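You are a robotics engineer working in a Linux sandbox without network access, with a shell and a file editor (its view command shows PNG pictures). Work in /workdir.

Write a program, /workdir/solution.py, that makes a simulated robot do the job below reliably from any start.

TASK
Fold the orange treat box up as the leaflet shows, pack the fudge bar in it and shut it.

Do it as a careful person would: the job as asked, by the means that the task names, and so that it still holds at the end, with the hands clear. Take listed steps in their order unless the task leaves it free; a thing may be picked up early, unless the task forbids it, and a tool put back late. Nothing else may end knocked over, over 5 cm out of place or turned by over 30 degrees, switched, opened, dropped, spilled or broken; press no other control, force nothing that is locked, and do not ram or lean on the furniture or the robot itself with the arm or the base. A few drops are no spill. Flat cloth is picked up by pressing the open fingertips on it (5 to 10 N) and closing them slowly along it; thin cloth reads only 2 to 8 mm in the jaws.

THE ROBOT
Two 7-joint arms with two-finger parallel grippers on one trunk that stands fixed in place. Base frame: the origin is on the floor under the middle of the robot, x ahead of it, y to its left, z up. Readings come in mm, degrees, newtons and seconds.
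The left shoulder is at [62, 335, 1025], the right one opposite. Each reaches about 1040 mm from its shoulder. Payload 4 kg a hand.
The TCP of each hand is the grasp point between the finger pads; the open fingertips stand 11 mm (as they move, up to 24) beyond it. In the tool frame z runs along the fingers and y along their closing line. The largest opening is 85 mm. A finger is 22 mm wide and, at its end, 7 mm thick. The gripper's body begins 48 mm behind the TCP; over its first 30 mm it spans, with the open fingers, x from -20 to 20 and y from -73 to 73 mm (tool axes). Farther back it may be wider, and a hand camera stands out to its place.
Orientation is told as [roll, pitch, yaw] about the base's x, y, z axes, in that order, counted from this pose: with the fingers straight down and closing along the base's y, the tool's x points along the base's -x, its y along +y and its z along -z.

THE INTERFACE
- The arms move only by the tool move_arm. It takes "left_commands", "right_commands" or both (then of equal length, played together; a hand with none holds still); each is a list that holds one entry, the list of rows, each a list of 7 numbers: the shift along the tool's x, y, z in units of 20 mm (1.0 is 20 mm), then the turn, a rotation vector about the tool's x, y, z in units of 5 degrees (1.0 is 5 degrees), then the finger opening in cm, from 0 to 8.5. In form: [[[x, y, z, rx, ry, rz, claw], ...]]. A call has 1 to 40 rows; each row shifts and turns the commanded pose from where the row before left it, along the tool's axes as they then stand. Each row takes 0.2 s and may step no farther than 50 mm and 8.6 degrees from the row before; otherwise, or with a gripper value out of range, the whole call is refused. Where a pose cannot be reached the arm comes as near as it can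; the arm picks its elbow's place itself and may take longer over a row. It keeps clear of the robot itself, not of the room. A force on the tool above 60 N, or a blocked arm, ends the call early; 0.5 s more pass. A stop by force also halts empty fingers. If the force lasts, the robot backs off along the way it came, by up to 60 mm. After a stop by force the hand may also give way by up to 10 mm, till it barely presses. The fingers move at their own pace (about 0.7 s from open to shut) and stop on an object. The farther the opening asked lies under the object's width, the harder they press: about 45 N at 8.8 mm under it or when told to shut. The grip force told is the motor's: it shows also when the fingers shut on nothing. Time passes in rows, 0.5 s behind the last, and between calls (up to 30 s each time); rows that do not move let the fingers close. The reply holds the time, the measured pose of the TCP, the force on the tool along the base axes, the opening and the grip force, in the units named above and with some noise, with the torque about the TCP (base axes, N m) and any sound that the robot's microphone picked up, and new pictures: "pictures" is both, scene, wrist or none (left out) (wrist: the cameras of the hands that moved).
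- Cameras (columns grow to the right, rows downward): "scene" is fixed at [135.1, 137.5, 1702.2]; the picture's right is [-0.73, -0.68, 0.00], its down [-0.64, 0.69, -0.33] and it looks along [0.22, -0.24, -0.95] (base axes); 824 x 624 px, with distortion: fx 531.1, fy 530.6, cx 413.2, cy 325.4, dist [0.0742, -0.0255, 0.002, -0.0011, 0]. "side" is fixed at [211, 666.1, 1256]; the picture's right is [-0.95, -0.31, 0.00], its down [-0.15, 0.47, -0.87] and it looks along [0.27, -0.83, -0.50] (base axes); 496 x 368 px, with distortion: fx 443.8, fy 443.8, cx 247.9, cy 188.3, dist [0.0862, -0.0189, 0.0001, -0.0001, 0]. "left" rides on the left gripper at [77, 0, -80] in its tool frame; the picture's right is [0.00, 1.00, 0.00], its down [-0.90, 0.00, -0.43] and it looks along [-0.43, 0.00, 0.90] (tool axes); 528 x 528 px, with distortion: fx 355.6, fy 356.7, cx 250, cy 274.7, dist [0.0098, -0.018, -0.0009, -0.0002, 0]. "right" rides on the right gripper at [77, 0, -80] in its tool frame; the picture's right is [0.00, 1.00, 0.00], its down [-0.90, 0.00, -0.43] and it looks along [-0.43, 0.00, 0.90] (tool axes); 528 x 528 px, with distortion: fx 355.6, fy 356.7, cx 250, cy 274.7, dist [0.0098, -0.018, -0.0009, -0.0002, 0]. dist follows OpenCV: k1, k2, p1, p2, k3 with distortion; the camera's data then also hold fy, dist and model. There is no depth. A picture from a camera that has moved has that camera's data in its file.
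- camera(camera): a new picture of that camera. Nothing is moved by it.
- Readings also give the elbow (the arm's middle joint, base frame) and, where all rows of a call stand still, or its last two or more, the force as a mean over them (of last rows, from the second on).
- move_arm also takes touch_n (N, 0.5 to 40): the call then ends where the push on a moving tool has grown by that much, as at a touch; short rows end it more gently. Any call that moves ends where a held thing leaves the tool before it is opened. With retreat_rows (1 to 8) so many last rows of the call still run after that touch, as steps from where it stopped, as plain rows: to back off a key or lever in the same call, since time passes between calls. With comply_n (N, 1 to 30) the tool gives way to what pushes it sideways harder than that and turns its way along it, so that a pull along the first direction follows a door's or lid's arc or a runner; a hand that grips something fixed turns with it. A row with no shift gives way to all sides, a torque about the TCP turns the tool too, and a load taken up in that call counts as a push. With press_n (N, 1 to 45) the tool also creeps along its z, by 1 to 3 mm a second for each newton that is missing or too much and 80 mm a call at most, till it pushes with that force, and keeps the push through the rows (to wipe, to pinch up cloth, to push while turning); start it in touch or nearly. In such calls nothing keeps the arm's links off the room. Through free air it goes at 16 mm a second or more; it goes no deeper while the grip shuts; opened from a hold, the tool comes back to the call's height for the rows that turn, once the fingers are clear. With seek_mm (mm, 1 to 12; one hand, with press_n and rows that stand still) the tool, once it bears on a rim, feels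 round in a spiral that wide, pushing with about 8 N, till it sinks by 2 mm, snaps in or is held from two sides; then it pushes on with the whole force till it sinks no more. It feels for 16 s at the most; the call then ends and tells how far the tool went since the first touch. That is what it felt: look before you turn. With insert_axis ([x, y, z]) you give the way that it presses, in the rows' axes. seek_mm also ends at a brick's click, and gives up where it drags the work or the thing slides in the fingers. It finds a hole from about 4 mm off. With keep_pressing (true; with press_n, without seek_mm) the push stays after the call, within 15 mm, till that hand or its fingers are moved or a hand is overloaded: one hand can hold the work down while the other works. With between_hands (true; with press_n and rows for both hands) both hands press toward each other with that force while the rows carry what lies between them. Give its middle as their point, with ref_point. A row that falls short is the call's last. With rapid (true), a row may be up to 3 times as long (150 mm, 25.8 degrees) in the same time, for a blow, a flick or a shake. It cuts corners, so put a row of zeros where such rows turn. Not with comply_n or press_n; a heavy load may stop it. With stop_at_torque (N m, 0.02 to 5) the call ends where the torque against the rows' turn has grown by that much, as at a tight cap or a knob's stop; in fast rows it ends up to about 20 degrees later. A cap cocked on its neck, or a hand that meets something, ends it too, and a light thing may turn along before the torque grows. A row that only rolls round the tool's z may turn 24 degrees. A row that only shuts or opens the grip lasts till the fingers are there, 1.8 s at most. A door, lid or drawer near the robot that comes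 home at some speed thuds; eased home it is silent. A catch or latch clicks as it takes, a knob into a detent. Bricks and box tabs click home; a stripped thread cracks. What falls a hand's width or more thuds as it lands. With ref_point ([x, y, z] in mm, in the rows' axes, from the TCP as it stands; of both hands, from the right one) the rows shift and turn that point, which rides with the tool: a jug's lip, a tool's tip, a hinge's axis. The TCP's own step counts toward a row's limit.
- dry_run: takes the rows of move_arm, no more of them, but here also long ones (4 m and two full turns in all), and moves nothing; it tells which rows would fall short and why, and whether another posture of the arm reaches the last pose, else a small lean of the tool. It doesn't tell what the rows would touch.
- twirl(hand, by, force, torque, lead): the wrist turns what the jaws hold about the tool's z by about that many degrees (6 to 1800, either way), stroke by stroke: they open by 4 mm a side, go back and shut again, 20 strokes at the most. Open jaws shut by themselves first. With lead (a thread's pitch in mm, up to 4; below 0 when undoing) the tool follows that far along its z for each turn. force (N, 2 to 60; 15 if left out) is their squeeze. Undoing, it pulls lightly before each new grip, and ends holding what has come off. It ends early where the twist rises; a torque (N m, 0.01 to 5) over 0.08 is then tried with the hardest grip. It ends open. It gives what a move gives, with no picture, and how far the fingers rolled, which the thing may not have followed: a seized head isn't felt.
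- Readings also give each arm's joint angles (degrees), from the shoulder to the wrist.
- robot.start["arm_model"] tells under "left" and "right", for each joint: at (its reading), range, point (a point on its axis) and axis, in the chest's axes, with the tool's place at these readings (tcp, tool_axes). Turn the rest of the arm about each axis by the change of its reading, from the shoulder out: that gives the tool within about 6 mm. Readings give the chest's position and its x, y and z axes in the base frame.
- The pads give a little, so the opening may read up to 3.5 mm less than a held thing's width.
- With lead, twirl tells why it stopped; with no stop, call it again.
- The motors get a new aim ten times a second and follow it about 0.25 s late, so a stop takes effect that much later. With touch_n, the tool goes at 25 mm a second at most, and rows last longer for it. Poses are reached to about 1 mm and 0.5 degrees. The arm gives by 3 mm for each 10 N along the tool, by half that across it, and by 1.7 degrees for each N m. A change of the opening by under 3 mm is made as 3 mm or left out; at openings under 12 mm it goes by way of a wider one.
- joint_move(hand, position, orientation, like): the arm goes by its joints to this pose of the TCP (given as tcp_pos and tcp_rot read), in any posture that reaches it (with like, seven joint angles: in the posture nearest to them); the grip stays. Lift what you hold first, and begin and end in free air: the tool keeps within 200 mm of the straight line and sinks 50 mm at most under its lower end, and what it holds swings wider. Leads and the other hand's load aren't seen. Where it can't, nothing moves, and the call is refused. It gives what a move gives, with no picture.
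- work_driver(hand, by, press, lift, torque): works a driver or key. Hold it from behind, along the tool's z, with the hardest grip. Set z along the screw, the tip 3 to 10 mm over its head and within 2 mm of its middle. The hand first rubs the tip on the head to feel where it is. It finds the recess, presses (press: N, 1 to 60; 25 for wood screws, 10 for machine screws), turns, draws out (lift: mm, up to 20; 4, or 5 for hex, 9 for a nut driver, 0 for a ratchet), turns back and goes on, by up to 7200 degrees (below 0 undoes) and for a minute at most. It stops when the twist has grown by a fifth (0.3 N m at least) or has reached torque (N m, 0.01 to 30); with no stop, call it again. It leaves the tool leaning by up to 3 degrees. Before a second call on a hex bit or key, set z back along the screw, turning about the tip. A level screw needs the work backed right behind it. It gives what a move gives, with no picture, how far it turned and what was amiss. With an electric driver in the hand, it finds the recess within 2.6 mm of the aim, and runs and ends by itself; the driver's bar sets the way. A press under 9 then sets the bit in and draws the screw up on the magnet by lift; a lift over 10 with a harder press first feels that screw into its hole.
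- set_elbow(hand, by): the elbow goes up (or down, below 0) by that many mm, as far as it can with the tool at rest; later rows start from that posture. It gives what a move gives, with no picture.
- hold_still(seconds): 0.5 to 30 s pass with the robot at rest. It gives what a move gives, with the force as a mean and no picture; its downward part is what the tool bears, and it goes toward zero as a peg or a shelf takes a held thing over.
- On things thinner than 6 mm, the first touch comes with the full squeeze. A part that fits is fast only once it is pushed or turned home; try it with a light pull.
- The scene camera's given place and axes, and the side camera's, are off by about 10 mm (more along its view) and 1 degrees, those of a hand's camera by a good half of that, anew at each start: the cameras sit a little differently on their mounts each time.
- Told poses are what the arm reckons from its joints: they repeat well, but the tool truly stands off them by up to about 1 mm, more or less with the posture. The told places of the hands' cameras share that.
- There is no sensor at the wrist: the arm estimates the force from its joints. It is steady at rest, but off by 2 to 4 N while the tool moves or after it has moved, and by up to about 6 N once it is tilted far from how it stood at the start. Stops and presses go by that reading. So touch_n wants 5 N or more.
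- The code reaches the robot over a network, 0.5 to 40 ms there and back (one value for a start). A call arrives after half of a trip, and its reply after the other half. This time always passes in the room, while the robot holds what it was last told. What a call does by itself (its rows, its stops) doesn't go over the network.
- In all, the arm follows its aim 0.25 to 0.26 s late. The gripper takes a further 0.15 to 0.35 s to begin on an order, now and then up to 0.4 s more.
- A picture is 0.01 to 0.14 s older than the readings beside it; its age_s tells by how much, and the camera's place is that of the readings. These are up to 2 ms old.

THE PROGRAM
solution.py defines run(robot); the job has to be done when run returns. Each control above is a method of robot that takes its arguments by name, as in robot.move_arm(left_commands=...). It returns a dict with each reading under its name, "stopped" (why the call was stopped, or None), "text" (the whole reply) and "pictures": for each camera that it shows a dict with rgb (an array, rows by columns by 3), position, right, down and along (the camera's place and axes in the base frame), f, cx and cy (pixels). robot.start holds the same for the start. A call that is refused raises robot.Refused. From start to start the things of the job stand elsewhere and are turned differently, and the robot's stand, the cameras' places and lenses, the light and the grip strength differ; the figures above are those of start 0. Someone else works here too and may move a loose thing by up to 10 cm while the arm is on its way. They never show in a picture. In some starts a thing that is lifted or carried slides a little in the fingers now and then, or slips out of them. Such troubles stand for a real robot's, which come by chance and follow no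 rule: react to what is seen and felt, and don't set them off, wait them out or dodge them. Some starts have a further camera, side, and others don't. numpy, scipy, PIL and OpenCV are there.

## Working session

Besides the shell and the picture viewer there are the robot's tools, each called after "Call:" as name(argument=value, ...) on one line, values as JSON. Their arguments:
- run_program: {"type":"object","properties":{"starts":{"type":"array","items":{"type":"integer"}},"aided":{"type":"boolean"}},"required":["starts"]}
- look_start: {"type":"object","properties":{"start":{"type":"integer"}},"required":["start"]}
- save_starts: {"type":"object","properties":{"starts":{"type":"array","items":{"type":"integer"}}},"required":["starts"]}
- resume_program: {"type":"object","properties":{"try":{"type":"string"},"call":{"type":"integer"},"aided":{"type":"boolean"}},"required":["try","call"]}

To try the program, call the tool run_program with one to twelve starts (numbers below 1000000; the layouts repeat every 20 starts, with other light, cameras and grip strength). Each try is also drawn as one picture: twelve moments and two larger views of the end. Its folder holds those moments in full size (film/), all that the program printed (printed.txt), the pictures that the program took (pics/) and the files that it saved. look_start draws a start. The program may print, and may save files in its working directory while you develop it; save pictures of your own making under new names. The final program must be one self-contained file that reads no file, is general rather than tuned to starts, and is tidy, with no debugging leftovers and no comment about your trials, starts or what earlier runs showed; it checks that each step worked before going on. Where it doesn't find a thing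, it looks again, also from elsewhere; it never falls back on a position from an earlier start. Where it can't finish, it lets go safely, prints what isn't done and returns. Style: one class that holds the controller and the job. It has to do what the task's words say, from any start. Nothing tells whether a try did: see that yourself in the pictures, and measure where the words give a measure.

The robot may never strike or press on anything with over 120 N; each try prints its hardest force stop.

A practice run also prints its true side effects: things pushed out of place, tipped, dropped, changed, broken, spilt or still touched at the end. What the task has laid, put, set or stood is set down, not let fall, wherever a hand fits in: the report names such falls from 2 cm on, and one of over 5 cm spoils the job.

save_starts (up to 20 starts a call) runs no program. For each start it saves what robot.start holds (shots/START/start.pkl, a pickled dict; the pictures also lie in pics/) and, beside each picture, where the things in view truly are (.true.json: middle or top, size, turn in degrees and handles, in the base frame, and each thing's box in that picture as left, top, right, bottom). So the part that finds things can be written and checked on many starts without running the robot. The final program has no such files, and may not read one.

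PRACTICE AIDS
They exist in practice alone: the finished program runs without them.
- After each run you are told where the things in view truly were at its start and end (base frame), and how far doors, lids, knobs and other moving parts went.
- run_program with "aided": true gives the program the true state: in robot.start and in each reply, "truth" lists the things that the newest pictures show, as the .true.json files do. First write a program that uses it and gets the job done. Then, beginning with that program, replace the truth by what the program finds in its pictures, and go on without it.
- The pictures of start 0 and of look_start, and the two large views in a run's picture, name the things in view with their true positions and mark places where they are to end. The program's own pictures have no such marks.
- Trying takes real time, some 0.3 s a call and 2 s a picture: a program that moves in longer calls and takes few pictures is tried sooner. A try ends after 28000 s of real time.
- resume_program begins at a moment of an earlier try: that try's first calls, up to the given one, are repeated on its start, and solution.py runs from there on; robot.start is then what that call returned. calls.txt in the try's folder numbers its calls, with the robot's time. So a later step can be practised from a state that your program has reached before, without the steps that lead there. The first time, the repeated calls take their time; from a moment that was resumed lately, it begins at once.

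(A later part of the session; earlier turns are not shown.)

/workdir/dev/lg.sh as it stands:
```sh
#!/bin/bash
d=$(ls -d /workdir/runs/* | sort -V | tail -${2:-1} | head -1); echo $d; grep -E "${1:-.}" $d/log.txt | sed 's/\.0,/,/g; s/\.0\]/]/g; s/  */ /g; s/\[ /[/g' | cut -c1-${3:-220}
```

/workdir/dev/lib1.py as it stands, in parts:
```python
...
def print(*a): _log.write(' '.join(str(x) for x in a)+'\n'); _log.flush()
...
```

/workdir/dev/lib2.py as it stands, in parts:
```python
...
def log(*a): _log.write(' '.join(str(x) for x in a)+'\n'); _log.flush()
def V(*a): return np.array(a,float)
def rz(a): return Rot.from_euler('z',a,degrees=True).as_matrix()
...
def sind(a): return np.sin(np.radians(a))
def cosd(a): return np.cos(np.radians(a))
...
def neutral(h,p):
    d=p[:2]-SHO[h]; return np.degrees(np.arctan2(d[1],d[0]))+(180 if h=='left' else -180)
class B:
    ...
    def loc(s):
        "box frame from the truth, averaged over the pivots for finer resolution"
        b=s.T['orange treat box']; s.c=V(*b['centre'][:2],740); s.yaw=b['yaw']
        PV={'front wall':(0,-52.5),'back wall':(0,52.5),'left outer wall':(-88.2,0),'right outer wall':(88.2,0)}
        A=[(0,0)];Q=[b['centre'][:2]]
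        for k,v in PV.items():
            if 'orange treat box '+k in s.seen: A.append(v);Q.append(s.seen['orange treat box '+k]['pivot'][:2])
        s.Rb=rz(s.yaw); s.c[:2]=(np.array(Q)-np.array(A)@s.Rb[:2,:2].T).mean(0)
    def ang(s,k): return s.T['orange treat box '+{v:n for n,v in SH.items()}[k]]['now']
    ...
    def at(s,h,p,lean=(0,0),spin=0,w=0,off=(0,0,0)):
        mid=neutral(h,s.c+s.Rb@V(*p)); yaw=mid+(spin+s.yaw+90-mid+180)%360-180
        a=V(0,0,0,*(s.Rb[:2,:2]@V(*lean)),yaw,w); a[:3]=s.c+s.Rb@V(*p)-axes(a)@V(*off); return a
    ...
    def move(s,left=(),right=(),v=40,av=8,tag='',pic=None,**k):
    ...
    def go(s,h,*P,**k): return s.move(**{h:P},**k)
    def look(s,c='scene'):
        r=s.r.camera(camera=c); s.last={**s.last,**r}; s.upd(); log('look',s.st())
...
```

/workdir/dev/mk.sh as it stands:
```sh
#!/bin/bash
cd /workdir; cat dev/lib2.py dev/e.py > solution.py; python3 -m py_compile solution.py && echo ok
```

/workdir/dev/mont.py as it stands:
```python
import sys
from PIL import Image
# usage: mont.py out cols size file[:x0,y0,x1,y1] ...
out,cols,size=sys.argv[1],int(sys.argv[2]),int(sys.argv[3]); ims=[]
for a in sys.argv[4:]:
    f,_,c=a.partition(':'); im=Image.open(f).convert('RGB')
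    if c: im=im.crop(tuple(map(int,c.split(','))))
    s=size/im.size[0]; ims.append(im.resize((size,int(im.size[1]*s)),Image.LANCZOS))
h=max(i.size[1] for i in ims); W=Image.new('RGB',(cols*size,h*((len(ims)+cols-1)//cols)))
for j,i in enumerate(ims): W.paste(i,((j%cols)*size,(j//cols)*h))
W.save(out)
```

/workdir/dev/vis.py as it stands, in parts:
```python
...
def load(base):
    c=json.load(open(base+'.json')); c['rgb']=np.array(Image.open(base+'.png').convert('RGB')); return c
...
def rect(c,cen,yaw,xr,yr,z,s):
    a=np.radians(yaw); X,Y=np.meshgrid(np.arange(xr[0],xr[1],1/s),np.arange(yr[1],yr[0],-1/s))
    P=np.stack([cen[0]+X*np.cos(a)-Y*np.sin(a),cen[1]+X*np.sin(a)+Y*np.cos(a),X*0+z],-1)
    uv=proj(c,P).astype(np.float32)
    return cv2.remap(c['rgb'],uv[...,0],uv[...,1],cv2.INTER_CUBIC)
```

Call:
run_program(starts=[1], aided=true)

```text
start 1: the program ran to its end; ended at 50 s after 22 calls; force stops 0; side effects: none; picture: runs/014_start1/film.png
truly, at the start (base frame, mm): orange treat box middle [427.0, -17.0, 741.0], turned -173.0 degrees; fudge bar middle [330.0, 290.0, 751.0], turned 151.0 degrees; orange treat box inside top [427.0, -21.0, 743.0], turned -173.0 degrees; orange treat box back wall middle [436.0, -94.0, 741.0], turned to -0.0 degrees (shut 90.0, open 0.0); orange treat box lid middle [446.0, -168.0, 741.0], turned to -0.0 degrees (shut 90.0, open 0.0); orange treat box left back ear middle [543.0, -79.0, 741.0], turned to 0.0 degrees (shut 90.0, open 0.0); orange treat box left lid wing middle [540.0, -158.0, 741.0], turned to 0.0 degrees (shut 90.0, open 0.0); orange treat box right back ear middle [330.0, -106.0, 741.0], turned to 0.0 degrees (shut 90.0, open 0.0); orange treat box right lid wing middle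 [352.0, -181.0, 741.0], turned to 0.0 degrees (shut 90.0, open 0.0); orange treat box tuck flap middle [454.0, -240.0, 741.0], turned to -0.0 degrees (shut 90.0, open 0.0); orange treat box left outer wall middle [539.0, -3.0, 741.0], turned to -0.0 degrees (shut 90.0, open 0.0); orange treat box left front ear middle [524.0, 71.0, 741.0], turned to -0.0 degrees (shut 90.0, open 0.0); orange treat box right outer wall middle [315.0, -31.0, 741.0], turned to -0.0 degrees (shut 90.0, open 0.0); orange treat box front wall middle [417.0, 59.0, 741.0], turned to 0.0 degrees (shut 90.0, open 0.0); orange treat box left wall top middle [567.0, 0.0, 741.0], turned to 0.0 degrees (shut 90.0, open 0.0); orange treat box right wall top middle [287.0, -35.0, 741.0], turned to -0.0 degrees (shut 90.0, open 0.0)
truly, at the end (base frame, mm): orange treat box middle [408.0, -33.0, 742.0], turned -157.0 degrees; fudge bar middle [330.0, 290.0, 751.0], turned 151.0 degrees; orange treat box inside top [409.0, -37.0, 743.0], turned -157.0 degrees; orange treat box back wall middle [438.0, -105.0, 742.0], turned to -0.0 degrees (shut 90.0, open 0.0); orange treat box lid middle [467.0, -174.0, 742.0], turned to 0.0 degrees (shut 90.0, open 0.0); orange treat box front wall middle [378.0, 37.0, 743.0], turned to 2.8 degrees (shut 90.0, open 0.0); orange treat box right lid wing middle [380.0, -212.0, 742.0], turned to 0.0 degrees (shut 90.0, open 0.0); orange treat box left lid wing middle [554.0, -138.0, 742.0], turned to 0.1 degrees (shut 90.0, open 0.0); orange treat box right back ear middle [338.0, -145.0, 742.0], turned to 0.0 degrees (shut 90.0, open 0.0); orange treat box left back ear middle [536.0, -61.0, 742.0], turned to 0.1 degrees (shut 90.0, open 0.0); orange treat box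 right front ear middle [279.0, -5.0, 743.0], turned to 0.1 degrees (shut 90.0, open 0.0); orange treat box left front ear middle [478.0, 78.0, 743.0], turned to 0.0 degrees (shut 90.0, open 0.0); orange treat box tuck flap middle [495.0, -240.0, 742.0], turned to 0.0 degrees (shut 90.0, open 0.0); orange treat box right outer wall middle [304.0, -77.0, 742.0], turned to 0.0 degrees (shut 90.0, open 0.0); orange treat box left outer wall middle [512.0, 10.0, 742.0], turned to 0.0 degrees (shut 90.0, open 0.0); orange treat box right wall top middle [278.0, -88.0, 742.0], turned to -0.0 degrees (shut 90.0, open 0.0)
truly, parts that move: orange treat box back wall turns from 90 (shut) to 0 (open) degrees: -0 at the start, -0 to -0 on the way, -0 at the end; orange treat box lid turns from 90 (shut) to 0 (open) degrees: -0 at the start, -0 to -0 on the way, 0 at the end; orange treat box left back ear turns from 90 (shut) to 0 (open) degrees: 0 at the start, 0 to 0.1 on the way, 0.1 at the end; orange treat box left lid wing turns from 90 (shut) to 0 (open) degrees: 0 at the start, 0 to 0.1 on the way, 0.1 at the end; orange treat box right back ear turns from 90 (shut) to 0 (open) degrees: 0 at the start, 0 to 0.1 on the way, 0 at the end; orange treat box right lid wing turns from 90 (shut) to 0 (open) degrees: 0 at the start, 0 to 0.1 on the way, 0 at the end; orange treat box tuck flap turns from 90 (shut) to 0 (open) degrees: -0 at the start, -0 to -0 on the way, 0 at the end; orange treat box left outer wall turns from 90 (shut) to 0 (open) degrees: -0 at the start, -0 to -0 on the way, 0 at the end
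```

```bash
cd /workdir && dev/lg.sh
```

```text
/workdir/runs/014_start1
left [400.1 200. 1008.5 0.1 0. 149.9 85. ] [-0.7 11.3 -25.6 100.3 5. 69.8 3.9]
right [400.2 -199.6 1009.2 0. -0.2 -150. 85. ] [0.6 11. -23.9 100.3 4.5 69.6 4.3]
look box[-0 0 1] 0 t0 
3 L e[-0.7 -0.5 0.4] r0.1 F[0 0 0] w0 R e[0.8 1.2 -0.9] r0.4 F[-1 0 1] w0 | 
4 press L e[-1. -0.2 4. ] r0.2 F[2 0 6] w0 R e[0.3 1.4 3.3] r0.4 F[2 1 10] w0 | 
5 turn80 L e[-4. -0.6 4. ] r0.5 F[-5 -2 8] w0 R e[1.7 2.5 3.4] r0.4 F[5 4 11] w0 | box[2 5 2] 34 t0 
6 up L e[-0.1 -0. 0.5] r0.2 F[0 0 -1] w0 R e[0.1 0.1 0.4] r0.2 F[1 0 -1] w0 | 
look box[2 4 2] 34 t0 
[424.6 -21.3 740. ] -139.0
look box[-0 0 2] 0 t0 
7 L e[-0.7 -0.2 0.4] r0.1 F[0 2 0] w0 R e[1. 0.2 -0.8] r0.2 F[0 -1 1] w0 | 
8 press L e[-0.7 0.1 3.8] r0.1 F[1 -1 7] w0 R e[0.8 0.4 3.5] r0.3 F[3 -1 9] w0 | 
9 turn-41.0 L e[-1. 0.4 4. ] r0.1 F[0 -2 6] w0 R e[-1.9 2.8 3.4] r0.5 F[-4 4 8] w0 | box[20 -2 1] -18 t0 
10 up L e[-0.9 0.6 0.6] r0.2 F[0 1 0] w0 R e[0.8 0.3 -0.4] r0.2 F[0 0 -2] w0 | 
look box[20 -2 2] -18 t0 
[407.6 -33. 740. ] -157.0
11 L e[-0.5 -0.2 0.6] r0.2 F[0 0 0] w50 R e[1.3 0.5 -1. ] r0.3 F[0 -1 1] w0 | 
12 hold L e[-0.6 0.1 0.8] r0.2 F[-1 2 1] w50 R e[0.7 0.6 16.8] r0.2 F[4 3 42] w0 LOW3 | 
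13 lift60 L e[0. -0.1 1. ] r0.2 F[0 1 -1] w50 (r F[4 3 42]) | box[-0 0 1] 0 t0 F=3
14 f100 L e[0.2 -0.2 0.8] r0.3 F[0 1 0] w50 (r F[4 3 42]) | box[-0 0 1] 0 t0 F=3
15 f140 L e[-0.5 0.1 0.8] r0.2 F[-1 1 -1] w50 (r F[3 3 42]) | box[-0 0 1] 0 t0 F=3
16 f168 L e[-0.6 -0.2 3.5] r0.1 F[0 -2 6] w50 (r F[3 3 42]) | box[-0 0 1] 0 t0 F=3
17 rel L e[-0. 0. 0.2] r0.4 F[0 2 0] w50 (r F[3 3 42]) | box[-0 0 1] 0 t0 F=3
18 off R e[0.7 1.1 -0.9] r0.2 F[1 1 -1] w0 LOW3 | box[-0 0 2] 0 t0 F=3
```

```bash
cd /workdir
cat > dev/top.py <<'E'
import sys,json,numpy as np,cv2
sys.path.insert(0,'dev'); from vis import *
ims=[]
for i in range(20):
    c=load(f'shots/{i}/pics/000_scene'); t={x['name']:x for x in json.load(open(f'shots/{i}/pics/000_scene.true.json'))}
    s=.36; im=rect(c,(0,0),-90,(-450,550),(100,850),740,s).copy()
    px=lambda p:(int((450-p[1])*s),int((850-p[0])*s))
    for sub in('left','right','side'):
        try:
            for x in json.load(open(f'shots/{i}/pics/000_{sub}.true.json')): t.setdefault(x['name'],x)
        except FileNotFoundError: pass
    b=t['orange treat box']; a=np.radians(b['yaw']); Rb=np.array([[np.cos(a),-np.sin(a)],[np.sin(a),np.cos(a)]])
    h=[(85,-101),(110,-99),(133,-84),(133,-54),(192,-47),(192,47),(133,54),(133,84),(110,99),(80,103),(116,148),(116,185),(71,200),(71,246)]
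    o=np.array(h+[(-x,y) for x,y in h[::-1]])@Rb.T+b['centre'][:2]
    cv2.polylines(im,[np.array([px(p) for p in o])],True,(0,0,255),1)
    cv2.circle(im,px((400,-60)),int(230*s),(0,160,0),1)
    if 'fudge bar' in t: cv2.circle(im,px(t['fudge bar']['centre']),4,(255,0,255),-1)
    cv2.putText(im,str(i),(3,16),0,.6,(255,255,0),2); ims.append(im)
    l=t.get('box leaflet',{}); print(i,b['centre'][:2],b['yaw'],t.get('fudge bar',{}).get('centre'),l.get('centre'),l.get('yaw'))
Image.fromarray(np.vstack([np.hstack(ims[k:k+4]) for k in range(0,20,4)])).save('dev/top.png')
E
python3 dev/top.py | sed 's/\.0//g'
```

```text
Traceback (most recent call last):
  File "/workdir/dev/top.py", line 5, in <module>
    c=load(f'shots/{i}/pics/000_scene'); t={x['name']:x for x in json.load(open(f'shots/{i}/pics/000_scene.true.json'))}
                                            ~^^^^^^^^
TypeError: string indices must be integers, not 'str'
```

View /workdir/dev/top.png

```text
The path /workdir/dev/top.png does not exist. Please provide a valid path.
```

```bash
cd /workdir && sed -i "s/\.true\.json'))}/.true.json'))['things']}/; s/\.true\.json')): /.true.json'))['things']: /" dev/top.py && python3 dev/top.py | sed 's/\.0//g'
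```

```text
0 [315, -154] -102 [336, 173, 751] [751, -116, 873] -96
1 [427, -17] -173 [330, 290, 751] None None
2 [418, -176] -68 [420, 129, 751] None None
3 [341, -127] -80 [342, 154, 751] None None
4 [529, -191] 23 [330, 88, 751] None None
5 [442, -63] 150 [441, 186, 751] None None
6 [465, -168] 22 [415, 212, 751] None None
7 [414, -85] -133 [373, 108, 751] None None
8 [435, -151] 148 [403, 123, 751] None None
9 [502, -31] -20 [432, 211, 751] None None
10 [423, -167] -113 [473, 133, 751] None None
11 [528, -183] 20 [494, 157, 751] None None
12 [522, -157] 160 [377, 115, 751] None None
13 [379, -68] -106 [404, 180, 751] [805, -103, 873] -94
14 [528, -181] -138 [509, 34, 751] None None
15 [505, -191] -60 [626, 51, 751] None None
16 [420, -231] -105 [494, 78, 751] None None
17 [388, -152] -115 [362, 124, 751] None None
18 [502, -103] -156 [429, 62, 751] None None
19 [438, -155] -63 [450, 88, 751] None None
```

View /workdir/dev/top.png

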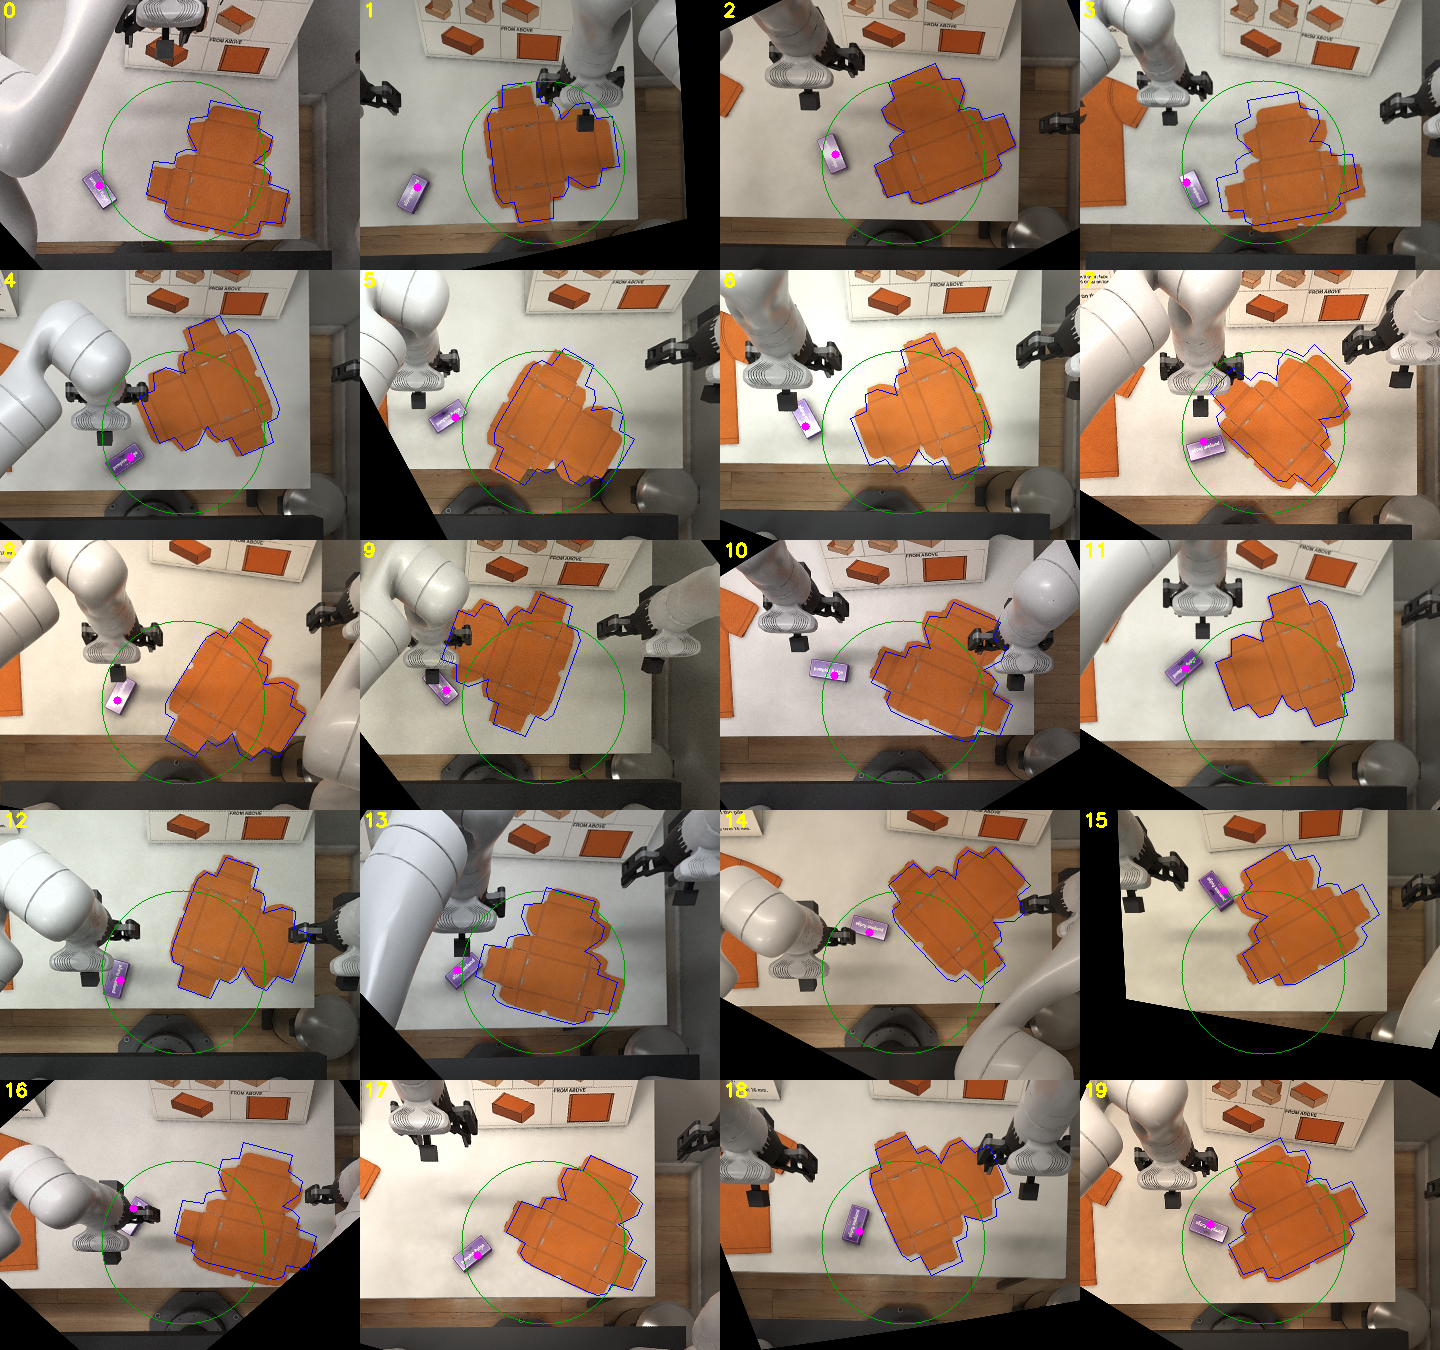

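```bash
cd /workdir
cat > dev/e.py <<'E'
L,R='left','right'
def arc(a0,a1,step=6): return np.linspace(a0,a1,int(np.ceil(abs(a1-a0)/step))+1)[1:]
def wrap(a): return (a+180)%360-180
def cage(b,C):
    b.look(); b.loc(); c0,y0=b.c.copy(),b.yaw; by=wrap(-90-y0)
    opts=[]
    for sy in(1,-1):
        for sx in(1,-1):       # left hand at (sx*140, sx*sy*65)
            phi=wrap(y0+np.degrees(np.arctan2(sx*sy*65,sx*140))-90)
            if abs(phi)<95:
                d=np.clip(phi+by,-95,95)-phi; opts.append((abs(by-d)+.1*max(abs(phi),abs(phi+d)),sx,sy,d))
    _,sx,sy,d=min(opts); log('cage',sx,sy,d)
    def P(h,u,z,out=0):
        k=sx if h==L else -sx; c=c0+(V(*C,740)-c0)*u; yaw=y0+d*u
        p=c+rz(yaw)@V(k*(139+out),k*sy*(64.5+out),z)
        mid=neutral(h,p); base=y0+d/2+90; base=mid+(base-mid+90)%180-90
        return V(*p,0,0,base+d*(u-.5),0)
    b.move(*[[P(h,0,120,6),P(h,0,12,6)] for h in H])
    b.move(*[[P(h,0,-.5,6),P(h,0,-.5,6),P(h,0,-.5,0)] for h in H],v=5,tag='in',pic='both')
    U=np.linspace(0,1,int(abs(d)/6)+3)[1:]
    b.move(*[[P(h,u,-.5) for u in U] for h in H],v=20,tag='turn',pic='both')
    b.move(*[[P(h,1,0,5),P(h,1,120,5)] for h in H],tag='up')
    b.look(); b.loc(); log(b.c,b.yaw)
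def front(b,pen=13):
    hold=lambda z:b.at(R,(0,14,z),(17,36),-115)
    lift=lambda u,z,l=0:b.at(L,(0,-52.5-u,z),(0,-l),180,50,(11,0,0))
    b.move([lift(80,120),lift(60,15)],[hold(120),hold(20)])
    b.move([lift(54,-0.5)],[hold(-11)],v=4,tag='hold')
    u=49-pen; P=[lift(*p) for p in((49-pen/2,-.5),(u,-.5),(u,-.5),(u-1,12),(u-5,23),(26,29),(15,32))]
    b.go(L,*P,v=50,tag='lift60',pic='both')
    if b.ang('F')<40: return
    for a0,a1 in((70,100),(100,140),(140,168)):
        b.go(L,*[lift(38*cosd(t)+1.5*sind(t),1.4+38*sind(t)-1.5*cosd(t),min(30,(t-70)*.5)) for t in arc(a0,a1,10)],v=10,tag=f'f{a1}',pic='both')
    b.go(L,lift(-10,40,30),lift(40,90,10),lift(80,150,0),v=15,tag='rel',pic='both')
    b.go(R,hold(20),b.at(R,(60,120,150),(0,0),-90),tag='off',pic='both')
def run(robot):
    b=B(robot); b.loc()
    cage(b,(375,-70)); front(b)
E
dev/mk.sh
```

```text
ok
```

Call:
run_program(starts=[1], aided=true)

```text
start 1: the program ran to its end; ended at 34 s after 11 calls; force stops 0; side effects: treat box is still touched; picture: runs/015_start1/film.png
truly, at the start (base frame, mm): orange treat box middle [427.0, -17.0, 741.0], turned -173.0 degrees; fudge bar middle [330.0, 290.0, 751.0], turned 151.0 degrees; orange treat box inside top [427.0, -21.0, 743.0], turned -173.0 degrees; orange treat box back wall middle [436.0, -94.0, 741.0], turned to -0.0 degrees (shut 90.0, open 0.0); orange treat box lid middle [446.0, -168.0, 741.0], turned to -0.0 degrees (shut 90.0, open 0.0); orange treat box left back ear middle [543.0, -79.0, 741.0], turned to 0.0 degrees (shut 90.0, open 0.0); orange treat box left lid wing middle [540.0, -158.0, 741.0], turned to 0.0 degrees (shut 90.0, open 0.0); orange treat box right back ear middle [330.0, -106.0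, 741.0], turned to 0.0 degrees (shut 90.0, open 0.0); orange treat box right lid wing middle [352.0, -181.0, 741.0], turned to 0.0 degrees (shut 90.0, open 0.0); orange treat box tuck flap middle [454.0, -240.0, 741.0], turned to -0.0 degrees (shut 90.0, open 0.0); orange treat box left outer wall middle [539.0, -3.0, 741.0], turned to -0.0 degrees (shut 90.0, open 0.0); orange treat box left front ear middle [524.0, 71.0, 741.0], turned to -0.0 degrees (shut 90.0, open 0.0); orange treat box right outer wall middle [315.0, -31.0, 741.0], turned to -0.0 degrees (shut 90.0, open 0.0); orange treat box front wall middle [417.0, 59.0, 741.0], turned to 0.0 degrees (shut 90.0, open 0.0); orange treat box left wall top middle [567.0, 0.0, 741.0], turned to 0.0 degrees (shut 90.0, open 0.0); orange treat box right wall top middle [287.0, -35.0, 741.0], turned to -0.0 degrees (shut 90.0, open 0.0)
truly, at the end (base frame, mm): orange treat box middle [383.0, -70.0, 741.0], turned -91.0 degrees; fudge bar middle [330.0, 290.0, 751.0], turned 151.0 degrees; orange treat box inside top [387.0, -70.0, 743.0], turned -91.0 degrees; orange treat box front wall middle [308.0, -69.0, 749.0], turned to 18.2 degrees (shut 90.0, open 0.0); orange treat box back wall middle [460.0, -71.0, 742.0], turned to 0.1 degrees (shut 90.0, open 0.0); orange treat box right outer wall middle [382.0, -183.0, 742.0], turned to 0.2 degrees (shut 90.0, open 0.0); orange treat box right back ear middle [457.0, -178.0, 742.0], turned to 0.1 degrees (shut 90.0, open 0.0); orange treat box left front ear middle [310.0, 39.0, 749.0], turned to 0.0 degrees (shut 90.0, open 0.0); orange treat box right front ear middle [307.0, -176.0, 749.0], turned to 0.1 degrees (shut 90.0, open 0.0); orange treat box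 left outer wall middle [385.0, 43.0, 742.0], turned to 0.5 degrees (shut 90.0, open 0.0); orange treat box left back ear middle [460.0, 37.0, 742.0], turned to 0.1 degrees (shut 90.0, open 0.0); orange treat box lid middle [536.0, -72.0, 742.0], turned to -0.1 degrees (shut 90.0, open 0.0); orange treat box right wall top middle [381.0, -211.0, 742.0], turned to 0.0 degrees (shut 90.0, open 0.0); orange treat box left wall top middle [385.0, 71.0, 742.0], turned to 0.0 degrees (shut 90.0, open 0.0); orange treat box right lid wing middle [536.0, -166.0, 742.0], turned to 0.0 degrees (shut 90.0, open 0.0); orange treat box right inner wall middle [381.0, -238.0, 742.0], turned to 0.0 degrees (shut 90.0, open 0.0)
truly, parts that move: orange treat box back wall turns from 90 (shut) to 0 (open) degrees: -0 at the start, -0 to 0.1 on the way, 0.1 at the end; orange treat box lid turns from 90 (shut) to 0 (open) degrees: -0 at the start, -0.1 to -0 on the way, -0.1 at the end; orange treat box left back ear turns from 90 (shut) to 0 (open) degrees: 0 at the start, 0 to 0.1 on the way, 0.1 at the end; orange treat box left lid wing turns from 90 (shut) to 0 (open) degrees: 0 at the start, 0 to 0 on the way, 0 at the end; orange treat box right back ear turns from 90 (shut) to 0 (open) degrees: 0 at the start, 0 to 0.1 on the way, 0.1 at the end; orange treat box right lid wing turns from 90 (shut) to 0 (open) degrees: 0 at the start, 0 to 0 on the way, 0 at the end; orange treat box tuck flap turns from 90 (shut) to 0 (open) degrees: -0 at the start, -0 to -0 on the way, -0 at the end; orange treat box left outer wall turns from 90 (shut) to 0 (open) degrees: -0 at the start, -0 to 0.5 on the way, 0.5 at the end
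```

```bash
cd /workdir && dev/lg.sh
```

```text
/workdir/runs/015_start1
left [400.1 200. 1008.5 0.1 0. 149.9 85. ] [-0.7 11.3 -25.6 100.3 5. 69.8 3.9]
right [400.2 -199.6 1009.2 0. -0.2 -150. 85. ] [0.6 11. -23.9 100.3 4.5 69.6 4.3]
look box[-0 0 1] 0 t0 
cage -1 1 83.0
3 L e[-1. -0.5 1.2] r0.2 F[0 2 1] w0 R e[0.7 1.5 -0.5] r0.2 F[0 -1 2] w0 | 
4 in L e[-0.5 -0.5 0.8] r0.2 F[0 0 -1] w0 R e[1.6 2.3 -0. ] r0.3 F[3 3 5] w0 | box[-0 -0 2] 0 t0 
5 turn L e[-1.1 -0.5 0.5] r0.3 F[0 0 -1] w0 R e[0.7 1.6 0.1] r0.2 F[3 0 2] w0 | box[57 46 2] 82 t0 
6 up L e[-0.8 -0.3 0.6] r0.3 F[0 0 0] w0 R e[0.4 1.2 0.2] r0.2 F[0 1 -2] w0 | 
look box[57 46 2] 82 t0 
[375.6 -70.4 740. ] -91.0
7 L e[-0.6 1.2 -1. ] r0.3 F[0 0 0] w50 R e[1.3 -0.8 -0.8] r0.2 F[-2 0 0] w0 | 
8 hold L e[-0.9 0.9 0.7] r0.3 F[1 0 0] w50 R e[1.8 -0.5 15.7] r0.6 F[5 -4 34] w0 LOW4 | 
9 lift60 L e[-0.5 0.3 0.2] r0.3 F[1 1 0] w50 (r F[3 5 33]) | box[-1 7 1] 0 t0 F=18
```

```bash
cd /workdir
cat runs/015_start1/calls.txt | tr '\n' ';'
python3 - <<'E'
s=open('dev/e.py').read()
s=s[:s.index('def front')]+'''def front(b,pen=13):
    hold=lambda z,y=14:b.at(R,(0,y,z),(17,36),-115)
    lift=lambda u,z,l=0:b.at(L,(0,-52.5-u,z),(0,-l),180,50,(11,0,0))
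    b.move([lift(80,120),lift(60,15)],[hold(120),hold(20)])
    b.move([lift(54,-0.5)],[hold(-13)],v=4,tag='hold')
    u=49-pen; P=[lift(*p) for p in((49-pen/2,-.5),(u,-.5),(u,-.5),(u-1,12),(u-5,23),(u-11,31),(45,42),(62,30))]
    b.move(P,[hold(-13,y) for y in(12,10,10,10,10,10,14,14)],v=50,tag='stroke1',pic='both')
    a=b.ang('F'); b.loc(); u=49*cosd(a)+1.4*sind(a); z=max(49*sind(a)-14,-.5); dz=49*sind(a)-z
    b.go(L,lift(u+6,z+3),lift(u+4,z),v=15)
    b.go(L,lift(u-5,z),*[lift(49*cosd(t)+1.4*sind(t)-5*(90-t)/(90-a),49*sind(t)-dz) for t in arc(a,90,10)],v=10,tag='stroke2',pic='both')
    for a0,a1 in((90,140),(140,168)):
        b.go(L,*[lift(38*cosd(t)+1.5*sind(t),1.4+38*sind(t)-1.5*cosd(t),min(30,(t-90)*.6)) for t in arc(a0,a1,10)],v=10,tag=f'f{a1}',pic='both')
    b.go(L,lift(-10,40,30),lift(40,90,10),lift(80,150,0),v=15,tag='rel',pic='both')
    b.go(R,hold(20),b.at(R,(60,120,150),(0,0),-90),tag='off',pic='both')
def back(b,pen=3.5,X=-45):
    b.look(); b.loc()
    hold=lambda z:b.at(L,(-122,-18,z),(-45,0),-90)
    lift=lambda u,z,l=0:b.at(R,(X,52.5+u,z),(0,l),0,0,(11,0,0))
    b.move([b.at(L,(-150,-50,150),(-20,0),-120),hold(60),hold(15)],[lift(205,150),lift(205,60),lift(203,15)])
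    b.move([hold(-7)],[lift(198,-.5)],v=4,tag='hold')
    r=193.5-pen
    b.go(R,lift(r,-.5),lift(r,-.5),*[lift(r*cosd(t),r*sind(t)) for t in arc(0,32,8)],v=50,tag='stroke1',pic='both')
    b.go(R,lift(205*cosd(32),205*sind(32)),lift(205,90),tag='rel',pic='both')
    import numpy
    a=b.ang('B'); l=b.ang('lid'); t=b.ang('tuck')
    u=49.1*cosd(a)+101.6*cosd(a+l)+42.8*cosd(a+l+t); z=49.1*sind(a)+101.6*sind(a+l)+42.8*sind(a+l+t); a=np.degrees(np.arctan2(z,u)); r=np.hypot(u,z); log(u,z,a,r)
    dz=min(18,z); b.go(R,lift(u+12,z),lift(u+5,z-dz))
    b.go(R,lift(u-3,z-dz),*[lift(r*cosd(t)-3,r*sind(t)-dz) for t in arc(a,45,8)],v=25,tag='s45',pic='both')
    b.go(R,*[lift(r*cosd(t)-3,r*sind(t)-dz) for t in arc(45,90,8)],v=25,tag='s90',pic='both')
    for a0,a1 in((90,130),(130,150),(150,158)):
        b.go(R,*[lift((r-dz)*cosd(t),(r-dz)*sind(t)) for t in arc(a0,a1,8)],v=25,tag=f's{a1}',pic='both')
    b.go(R,*[lift((r-dz)*cosd(t),(r-dz)*sind(t)) for t in arc(158,75,8)],lift(100,220),v=40,tag='rel',pic='both')
def run(robot):
    b=B(robot); b.loc()
    front(b); back(b)
'''
open('dev/e.py','w').write(s)
E
dev/mk.sh
```

```text
1 6.9 s joint_move;2 14.6 s joint_move;3 14.6 s camera;4 18.7 s move_arm;5 20.4 s move_arm;6 24.0 s move_arm;7 25.5 s move_arm;8 25.6 s camera;9 29.5 s move_arm;10 31.6 s move_arm;11 34.3 s move_arm;ok
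```

Call:
resume_program(try="015_start1", call=8, aided=true)

```text
start 1: the program ran to its end; ended at 71 s after 21 calls; force stops 0; side effects: treat box left side is still touched; picture: runs/016_start1/film.png
truly, at the start (base frame, mm): orange treat box middle [427.0, -17.0, 741.0], turned -173.0 degrees; fudge bar middle [330.0, 290.0, 751.0], turned 151.0 degrees; orange treat box inside top [427.0, -21.0, 743.0], turned -173.0 degrees; orange treat box back wall middle [436.0, -94.0, 741.0], turned to -0.0 degrees (shut 90.0, open 0.0); orange treat box lid middle [446.0, -168.0, 741.0], turned to -0.0 degrees (shut 90.0, open 0.0); orange treat box left back ear middle [543.0, -79.0, 741.0], turned to 0.0 degrees (shut 90.0, open 0.0); orange treat box left lid wing middle [540.0, -158.0, 741.0], turned to 0.0 degrees (shut 90.0, open 0.0); orange treat box right back ear middle [330.0, -106.0, 741.0], turned to 0.0 degrees (shut 90.0, open 0.0); orange treat box right lid wing middle [352.0, -181.0, 741.0], turned to 0.0 degrees (shut 90.0, open 0.0); orange treat box tuck flap middle [454.0, -240.0, 741.0], turned to -0.0 degrees (shut 90.0, open 0.0); orange treat box left outer wall middle [539.0, -3.0, 741.0], turned to -0.0 degrees (shut 90.0, open 0.0); orange treat box left front ear middle [524.0, 71.0, 741.0], turned to -0.0 degrees (shut 90.0, open 0.0); orange treat box right outer wall middle [315.0, -31.0, 741.0], turned to -0.0 degrees (shut 90.0, open 0.0); orange treat box front wall middle [417.0, 59.0, 741.0], turned to 0.0 degrees (shut 90.0, open 0.0); orange treat box left wall top middle [567.0, 0.0, 741.0], turned to 0.0 degrees (shut 90.0, open 0.0); orange treat box right wall top middle [287.0, -35.0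, 741.0], turned to -0.0 degrees (shut 90.0, open 0.0)
truly, at the end (base frame, mm): orange treat box middle [406.0, -66.0, 742.0], turned -92.0 degrees; fudge bar middle [330.0, 290.0, 751.0], turned 151.0 degrees; orange treat box inside top [410.0, -66.0, 743.0], turned -92.0 degrees; orange treat box left wall top middle [411.0, 75.0, 741.0], turned to 0.8 degrees (shut 90.0, open 0.0); orange treat box left outer wall middle [410.0, 47.0, 741.0], turned to -0.1 degrees (shut 90.0, open 0.0); orange treat box left front ear middle [346.0, 43.0, 763.0], turned to -17.3 degrees (shut 90.0, open 0.0); orange treat box left inner wall middle [412.0, 102.0, 742.0], turned to 0.0 degrees (shut 90.0, open 0.0); orange treat box left back ear middle [486.0, 39.0, 742.0], turned to 0.0 degrees (shut 90.0, open 0.0); orange treat box front wall middle [348.0, -64.0, 765.0], turned to 77.4 degrees (shut 90.0, open 0.0); orange treat box back wall middle [483.0, -69.0, 742.0], turned to -0.0 degrees (shut 90.0, open 0.0); orange treat box left lid wing middle [563.0, 23.0, 742.0], turned to 0.0 degrees (shut 90.0, open 0.0); orange treat box lid middle [559.0, -71.0, 742.0], turned to 0.0 degrees (shut 90.0, open 0.0); orange treat box right front ear middle [338.0, -170.0, 763.0], turned to -17.3 degrees (shut 90.0, open 0.0); orange treat box right outer wall middle [402.0, -179.0, 742.0], turned to -0.0 degrees (shut 90.0, open 0.0); orange treat box right back ear middle [478.0, -176.0, 742.0], turned to 0.1 degrees (shut 90.0, open 0.0); orange treat box tuck flap middle [630.0, -74.0, 742.0], turned to 0.0 degrees (shut 90.0, open 0.0)
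truly, parts that move: orange treat box back wall turns from 90 (shut) to 0 (open) degrees: -0 at the start, -0 to -0 on the way, -0 at the end; orange treat box lid turns from 90 (shut) to 0 (open) degrees: -0 at the start, -0 to -0 on the way, 0 at the end; orange treat box left back ear turns from 90 (shut) to 0 (open) degrees: 0 at the start, 0 to 0 on the way, 0 at the end; orange treat box left lid wing turns from 90 (shut) to 0 (open) degrees: 0 at the start, 0 to 0 on the way, 0 at the end; orange treat box right back ear turns from 90 (shut) to 0 (open) degrees: 0 at the start, 0 to 0.1 on the way, 0.1 at the end; orange treat box right lid wing turns from 90 (shut) to 0 (open) degrees: 0 at the start, 0 to 0 on the way, 0 at the end; orange treat box tuck flap turns from 90 (shut) to 0 (open) degrees: -0 at the start, -0 to -0 on the way, 0 at the end; orange treat box left outer wall turns from 90 (shut) to 0 (open) degrees: -0 at the start, -0.1 to 0.1 on the way, -0.1 at the end
```

```bash
cd /workdir && dev/lg.sh
```

```text
/workdir/runs/016_start1
left [306.5 74.3 860.5 -0.3 0.1 179.9 0. ] [41.8 19.3 -5.3 117.3 2.7 43.2 -48.6]
right [444.2 -215.2 860.3 -0.1 0.2 -180. 0. ] [-16. 32.6 -47.4 107.9 30.1 52.8 -45.8]
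1 L e[-0.9 -0.7 -0.8] r0.4 F[1 1 0] w50 R e[-0. -1. -0.4] r0.2 F[-2 0 0] w0 | 
2 hold L e[-0.4 -0.7 0.7] r0.2 F[0 -1 2] w51 R e[-0.6 -0.4 17.8] r0.6 F[7 -4 36] w0 LOW2 | 
3 stroke1 L e[-0.5 -0.2 -0.9] r0.4 F[1 1 0] w50 R e[-1.4 1.5 17.7] r0.6 F[6 -2 38] w0 LOW2 | box[-0 2 1] 0 t0 F=13
4 L e[-0.1 -1.1 0.4] r0.2 F[-1 -2 2] w50 (r F[6 -2 38]) | 
5 stroke2 L e[-0.3 -1.7 -0.4] r0.3 F[2 -4 1] w51 (r F[5 -2 38]) | box[0 0 1] 0 t0 F=88
6 f140 L e[0.2 -1.1 2.2] r0.2 F[0 -3 2] w51 (r F[5 -2 38]) | box[0 0 1] 0 t0 F=136 lfe=-2 rfe=-2
7 f168 L e[1.1 -3.5 10.7] r0.5 F[-3 -8 22] w52 (r F[5 -2 38]) | box[0 0 1] 0 t0 F=150 lfe=-39 rfe=-39 the left forearm leant on something, up to 16 N
8 rel L e[-0.3 92.7 -117.5] r29.9 F[1 1 -1] w50 | box[-1 4 1] 0 t0 F=103 lfe=-17 rfe=-17 stopped in row 3 (left hand): the held thing left the tool; the commanded pose is now the measured one
9 off R e[-0.5 2.9 16.8] r0.4 F[1 1 -1] w0 LOW2 | box[-0 20 2] 0 t0 F=79 lfe=-17 rfe=-17
look box[-0 20 2] 0 t0 F=79 lfe=-17 rfe=-17
10 L e[0.7 -0.2 -0.4] r0.3 F[0 0 -2] w0 R e[-1.1 2.2 15.7] r0.4 F[0 -1 0] w0 | 
11 hold L e[0.7 0.6 17.2] r1.4 F[-10 -1 39] w0 R e[-0.7 1.9 15.8] r0.4 F[0 1 0] w0 LOW2 | 
12 stroke1 (l F[-10 -1 39]) R e[-0.7 2.8 16.4] r0.3 F[0 0 -2] w0 | box[-5 8 2] -1 t0 F=77 lfe=-17 rfe=-17
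13 rel (l F[-9 -1 39]) R e[0.4 3.8 15.6] r0.4 F[0 -1 0] w0 | box[-5 8 2] -1 t0 F=77 lfe=-17 rfe=-17
193.5 0.0 0.0 193.5
14 (l F[-10 -1 39]) R e[-1.6 2.7 16.2] r0.4 F[1 0 1] w0 | 
15 s45 (l F[-9 -1 39]) R e[-0.8 3.2 16.6] r0.3 F[-1 0 0] w0 | box[-4 8 2] -1 t0 F=77 lfe=-17 rfe=-17
16 s90 (l F[-9 -1 39]) R e[-1.1 4.1 17. ] r0.3 F[0 1 1] w0 | box[-4 8 2] -1 t0 F=77 lfe=-17 rfe=-17
17 s130 (l F[-9 -1 39]) R e[-1.1 3.1 17.8] r0.3 F[0 1 0] w0 | box[-4 8 2] -1 t0 F=77 lfe=-17 rfe=-17
18 s150 (l F[-9 0 39]) R e[-1.1 3.1 17.9] r0.4 F[0 1 2] w0 | box[-4 8 2] -1 t0 F=77 lfe=-17 rfe=-17
19 s158 (l F[-9 -1 39]) R e[-1.4 2.5 18.3] r0.4 F[0 0 0] w0 | box[-4 8 2] -1 t0 F=77 lfe=-17 rfe=-17
20 rel (l F[-8 -1 39]) R e[-0.9 3.8 16. ] r0.7 F[0 -1 -1] w0 | box[-4 8 2] -1 t0 F=77 lfe=-17 rfe=-17
```

```bash
cd /workdir
ls runs/016_start1/pics | grep png | tr '\n' ' '; ls runs/016_start1/film | tr '\n' ' '
```

```text
013_scene.png 017_left.png 017_right.png 017_scene.png 019_left.png 019_scene.png 020_left.png 020_scene.png 021_left.png 021_scene.png 022_left.png 022_scene.png 023_right.png 023_scene.png 024_scene.png 028_right.png 028_scene.png 029_right.png 029_scene.png 031_right.png 031_scene.png 032_right.png 032_scene.png 033_right.png 033_scene.png 034_right.png 034_scene.png 035_right.png 035_scene.png 036_right.png 036_scene.png 00_0s.png 01_15s.png 02_26s.png 03_32s.png 04_37s.png 05_41s.png 06_45s.png 07_53s.png 08_60s.png 09_65s.png 10_68s.png 11_71s.png 
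```

```bash
cd /workdir && p=runs/016_start1; python3 dev/mont.py dev/m.png 3 500 $p/pics/021_scene.png:250,100,750,600 $p/pics/021_left.png $p/film/05_41s.png
```

```text
(no output)
```

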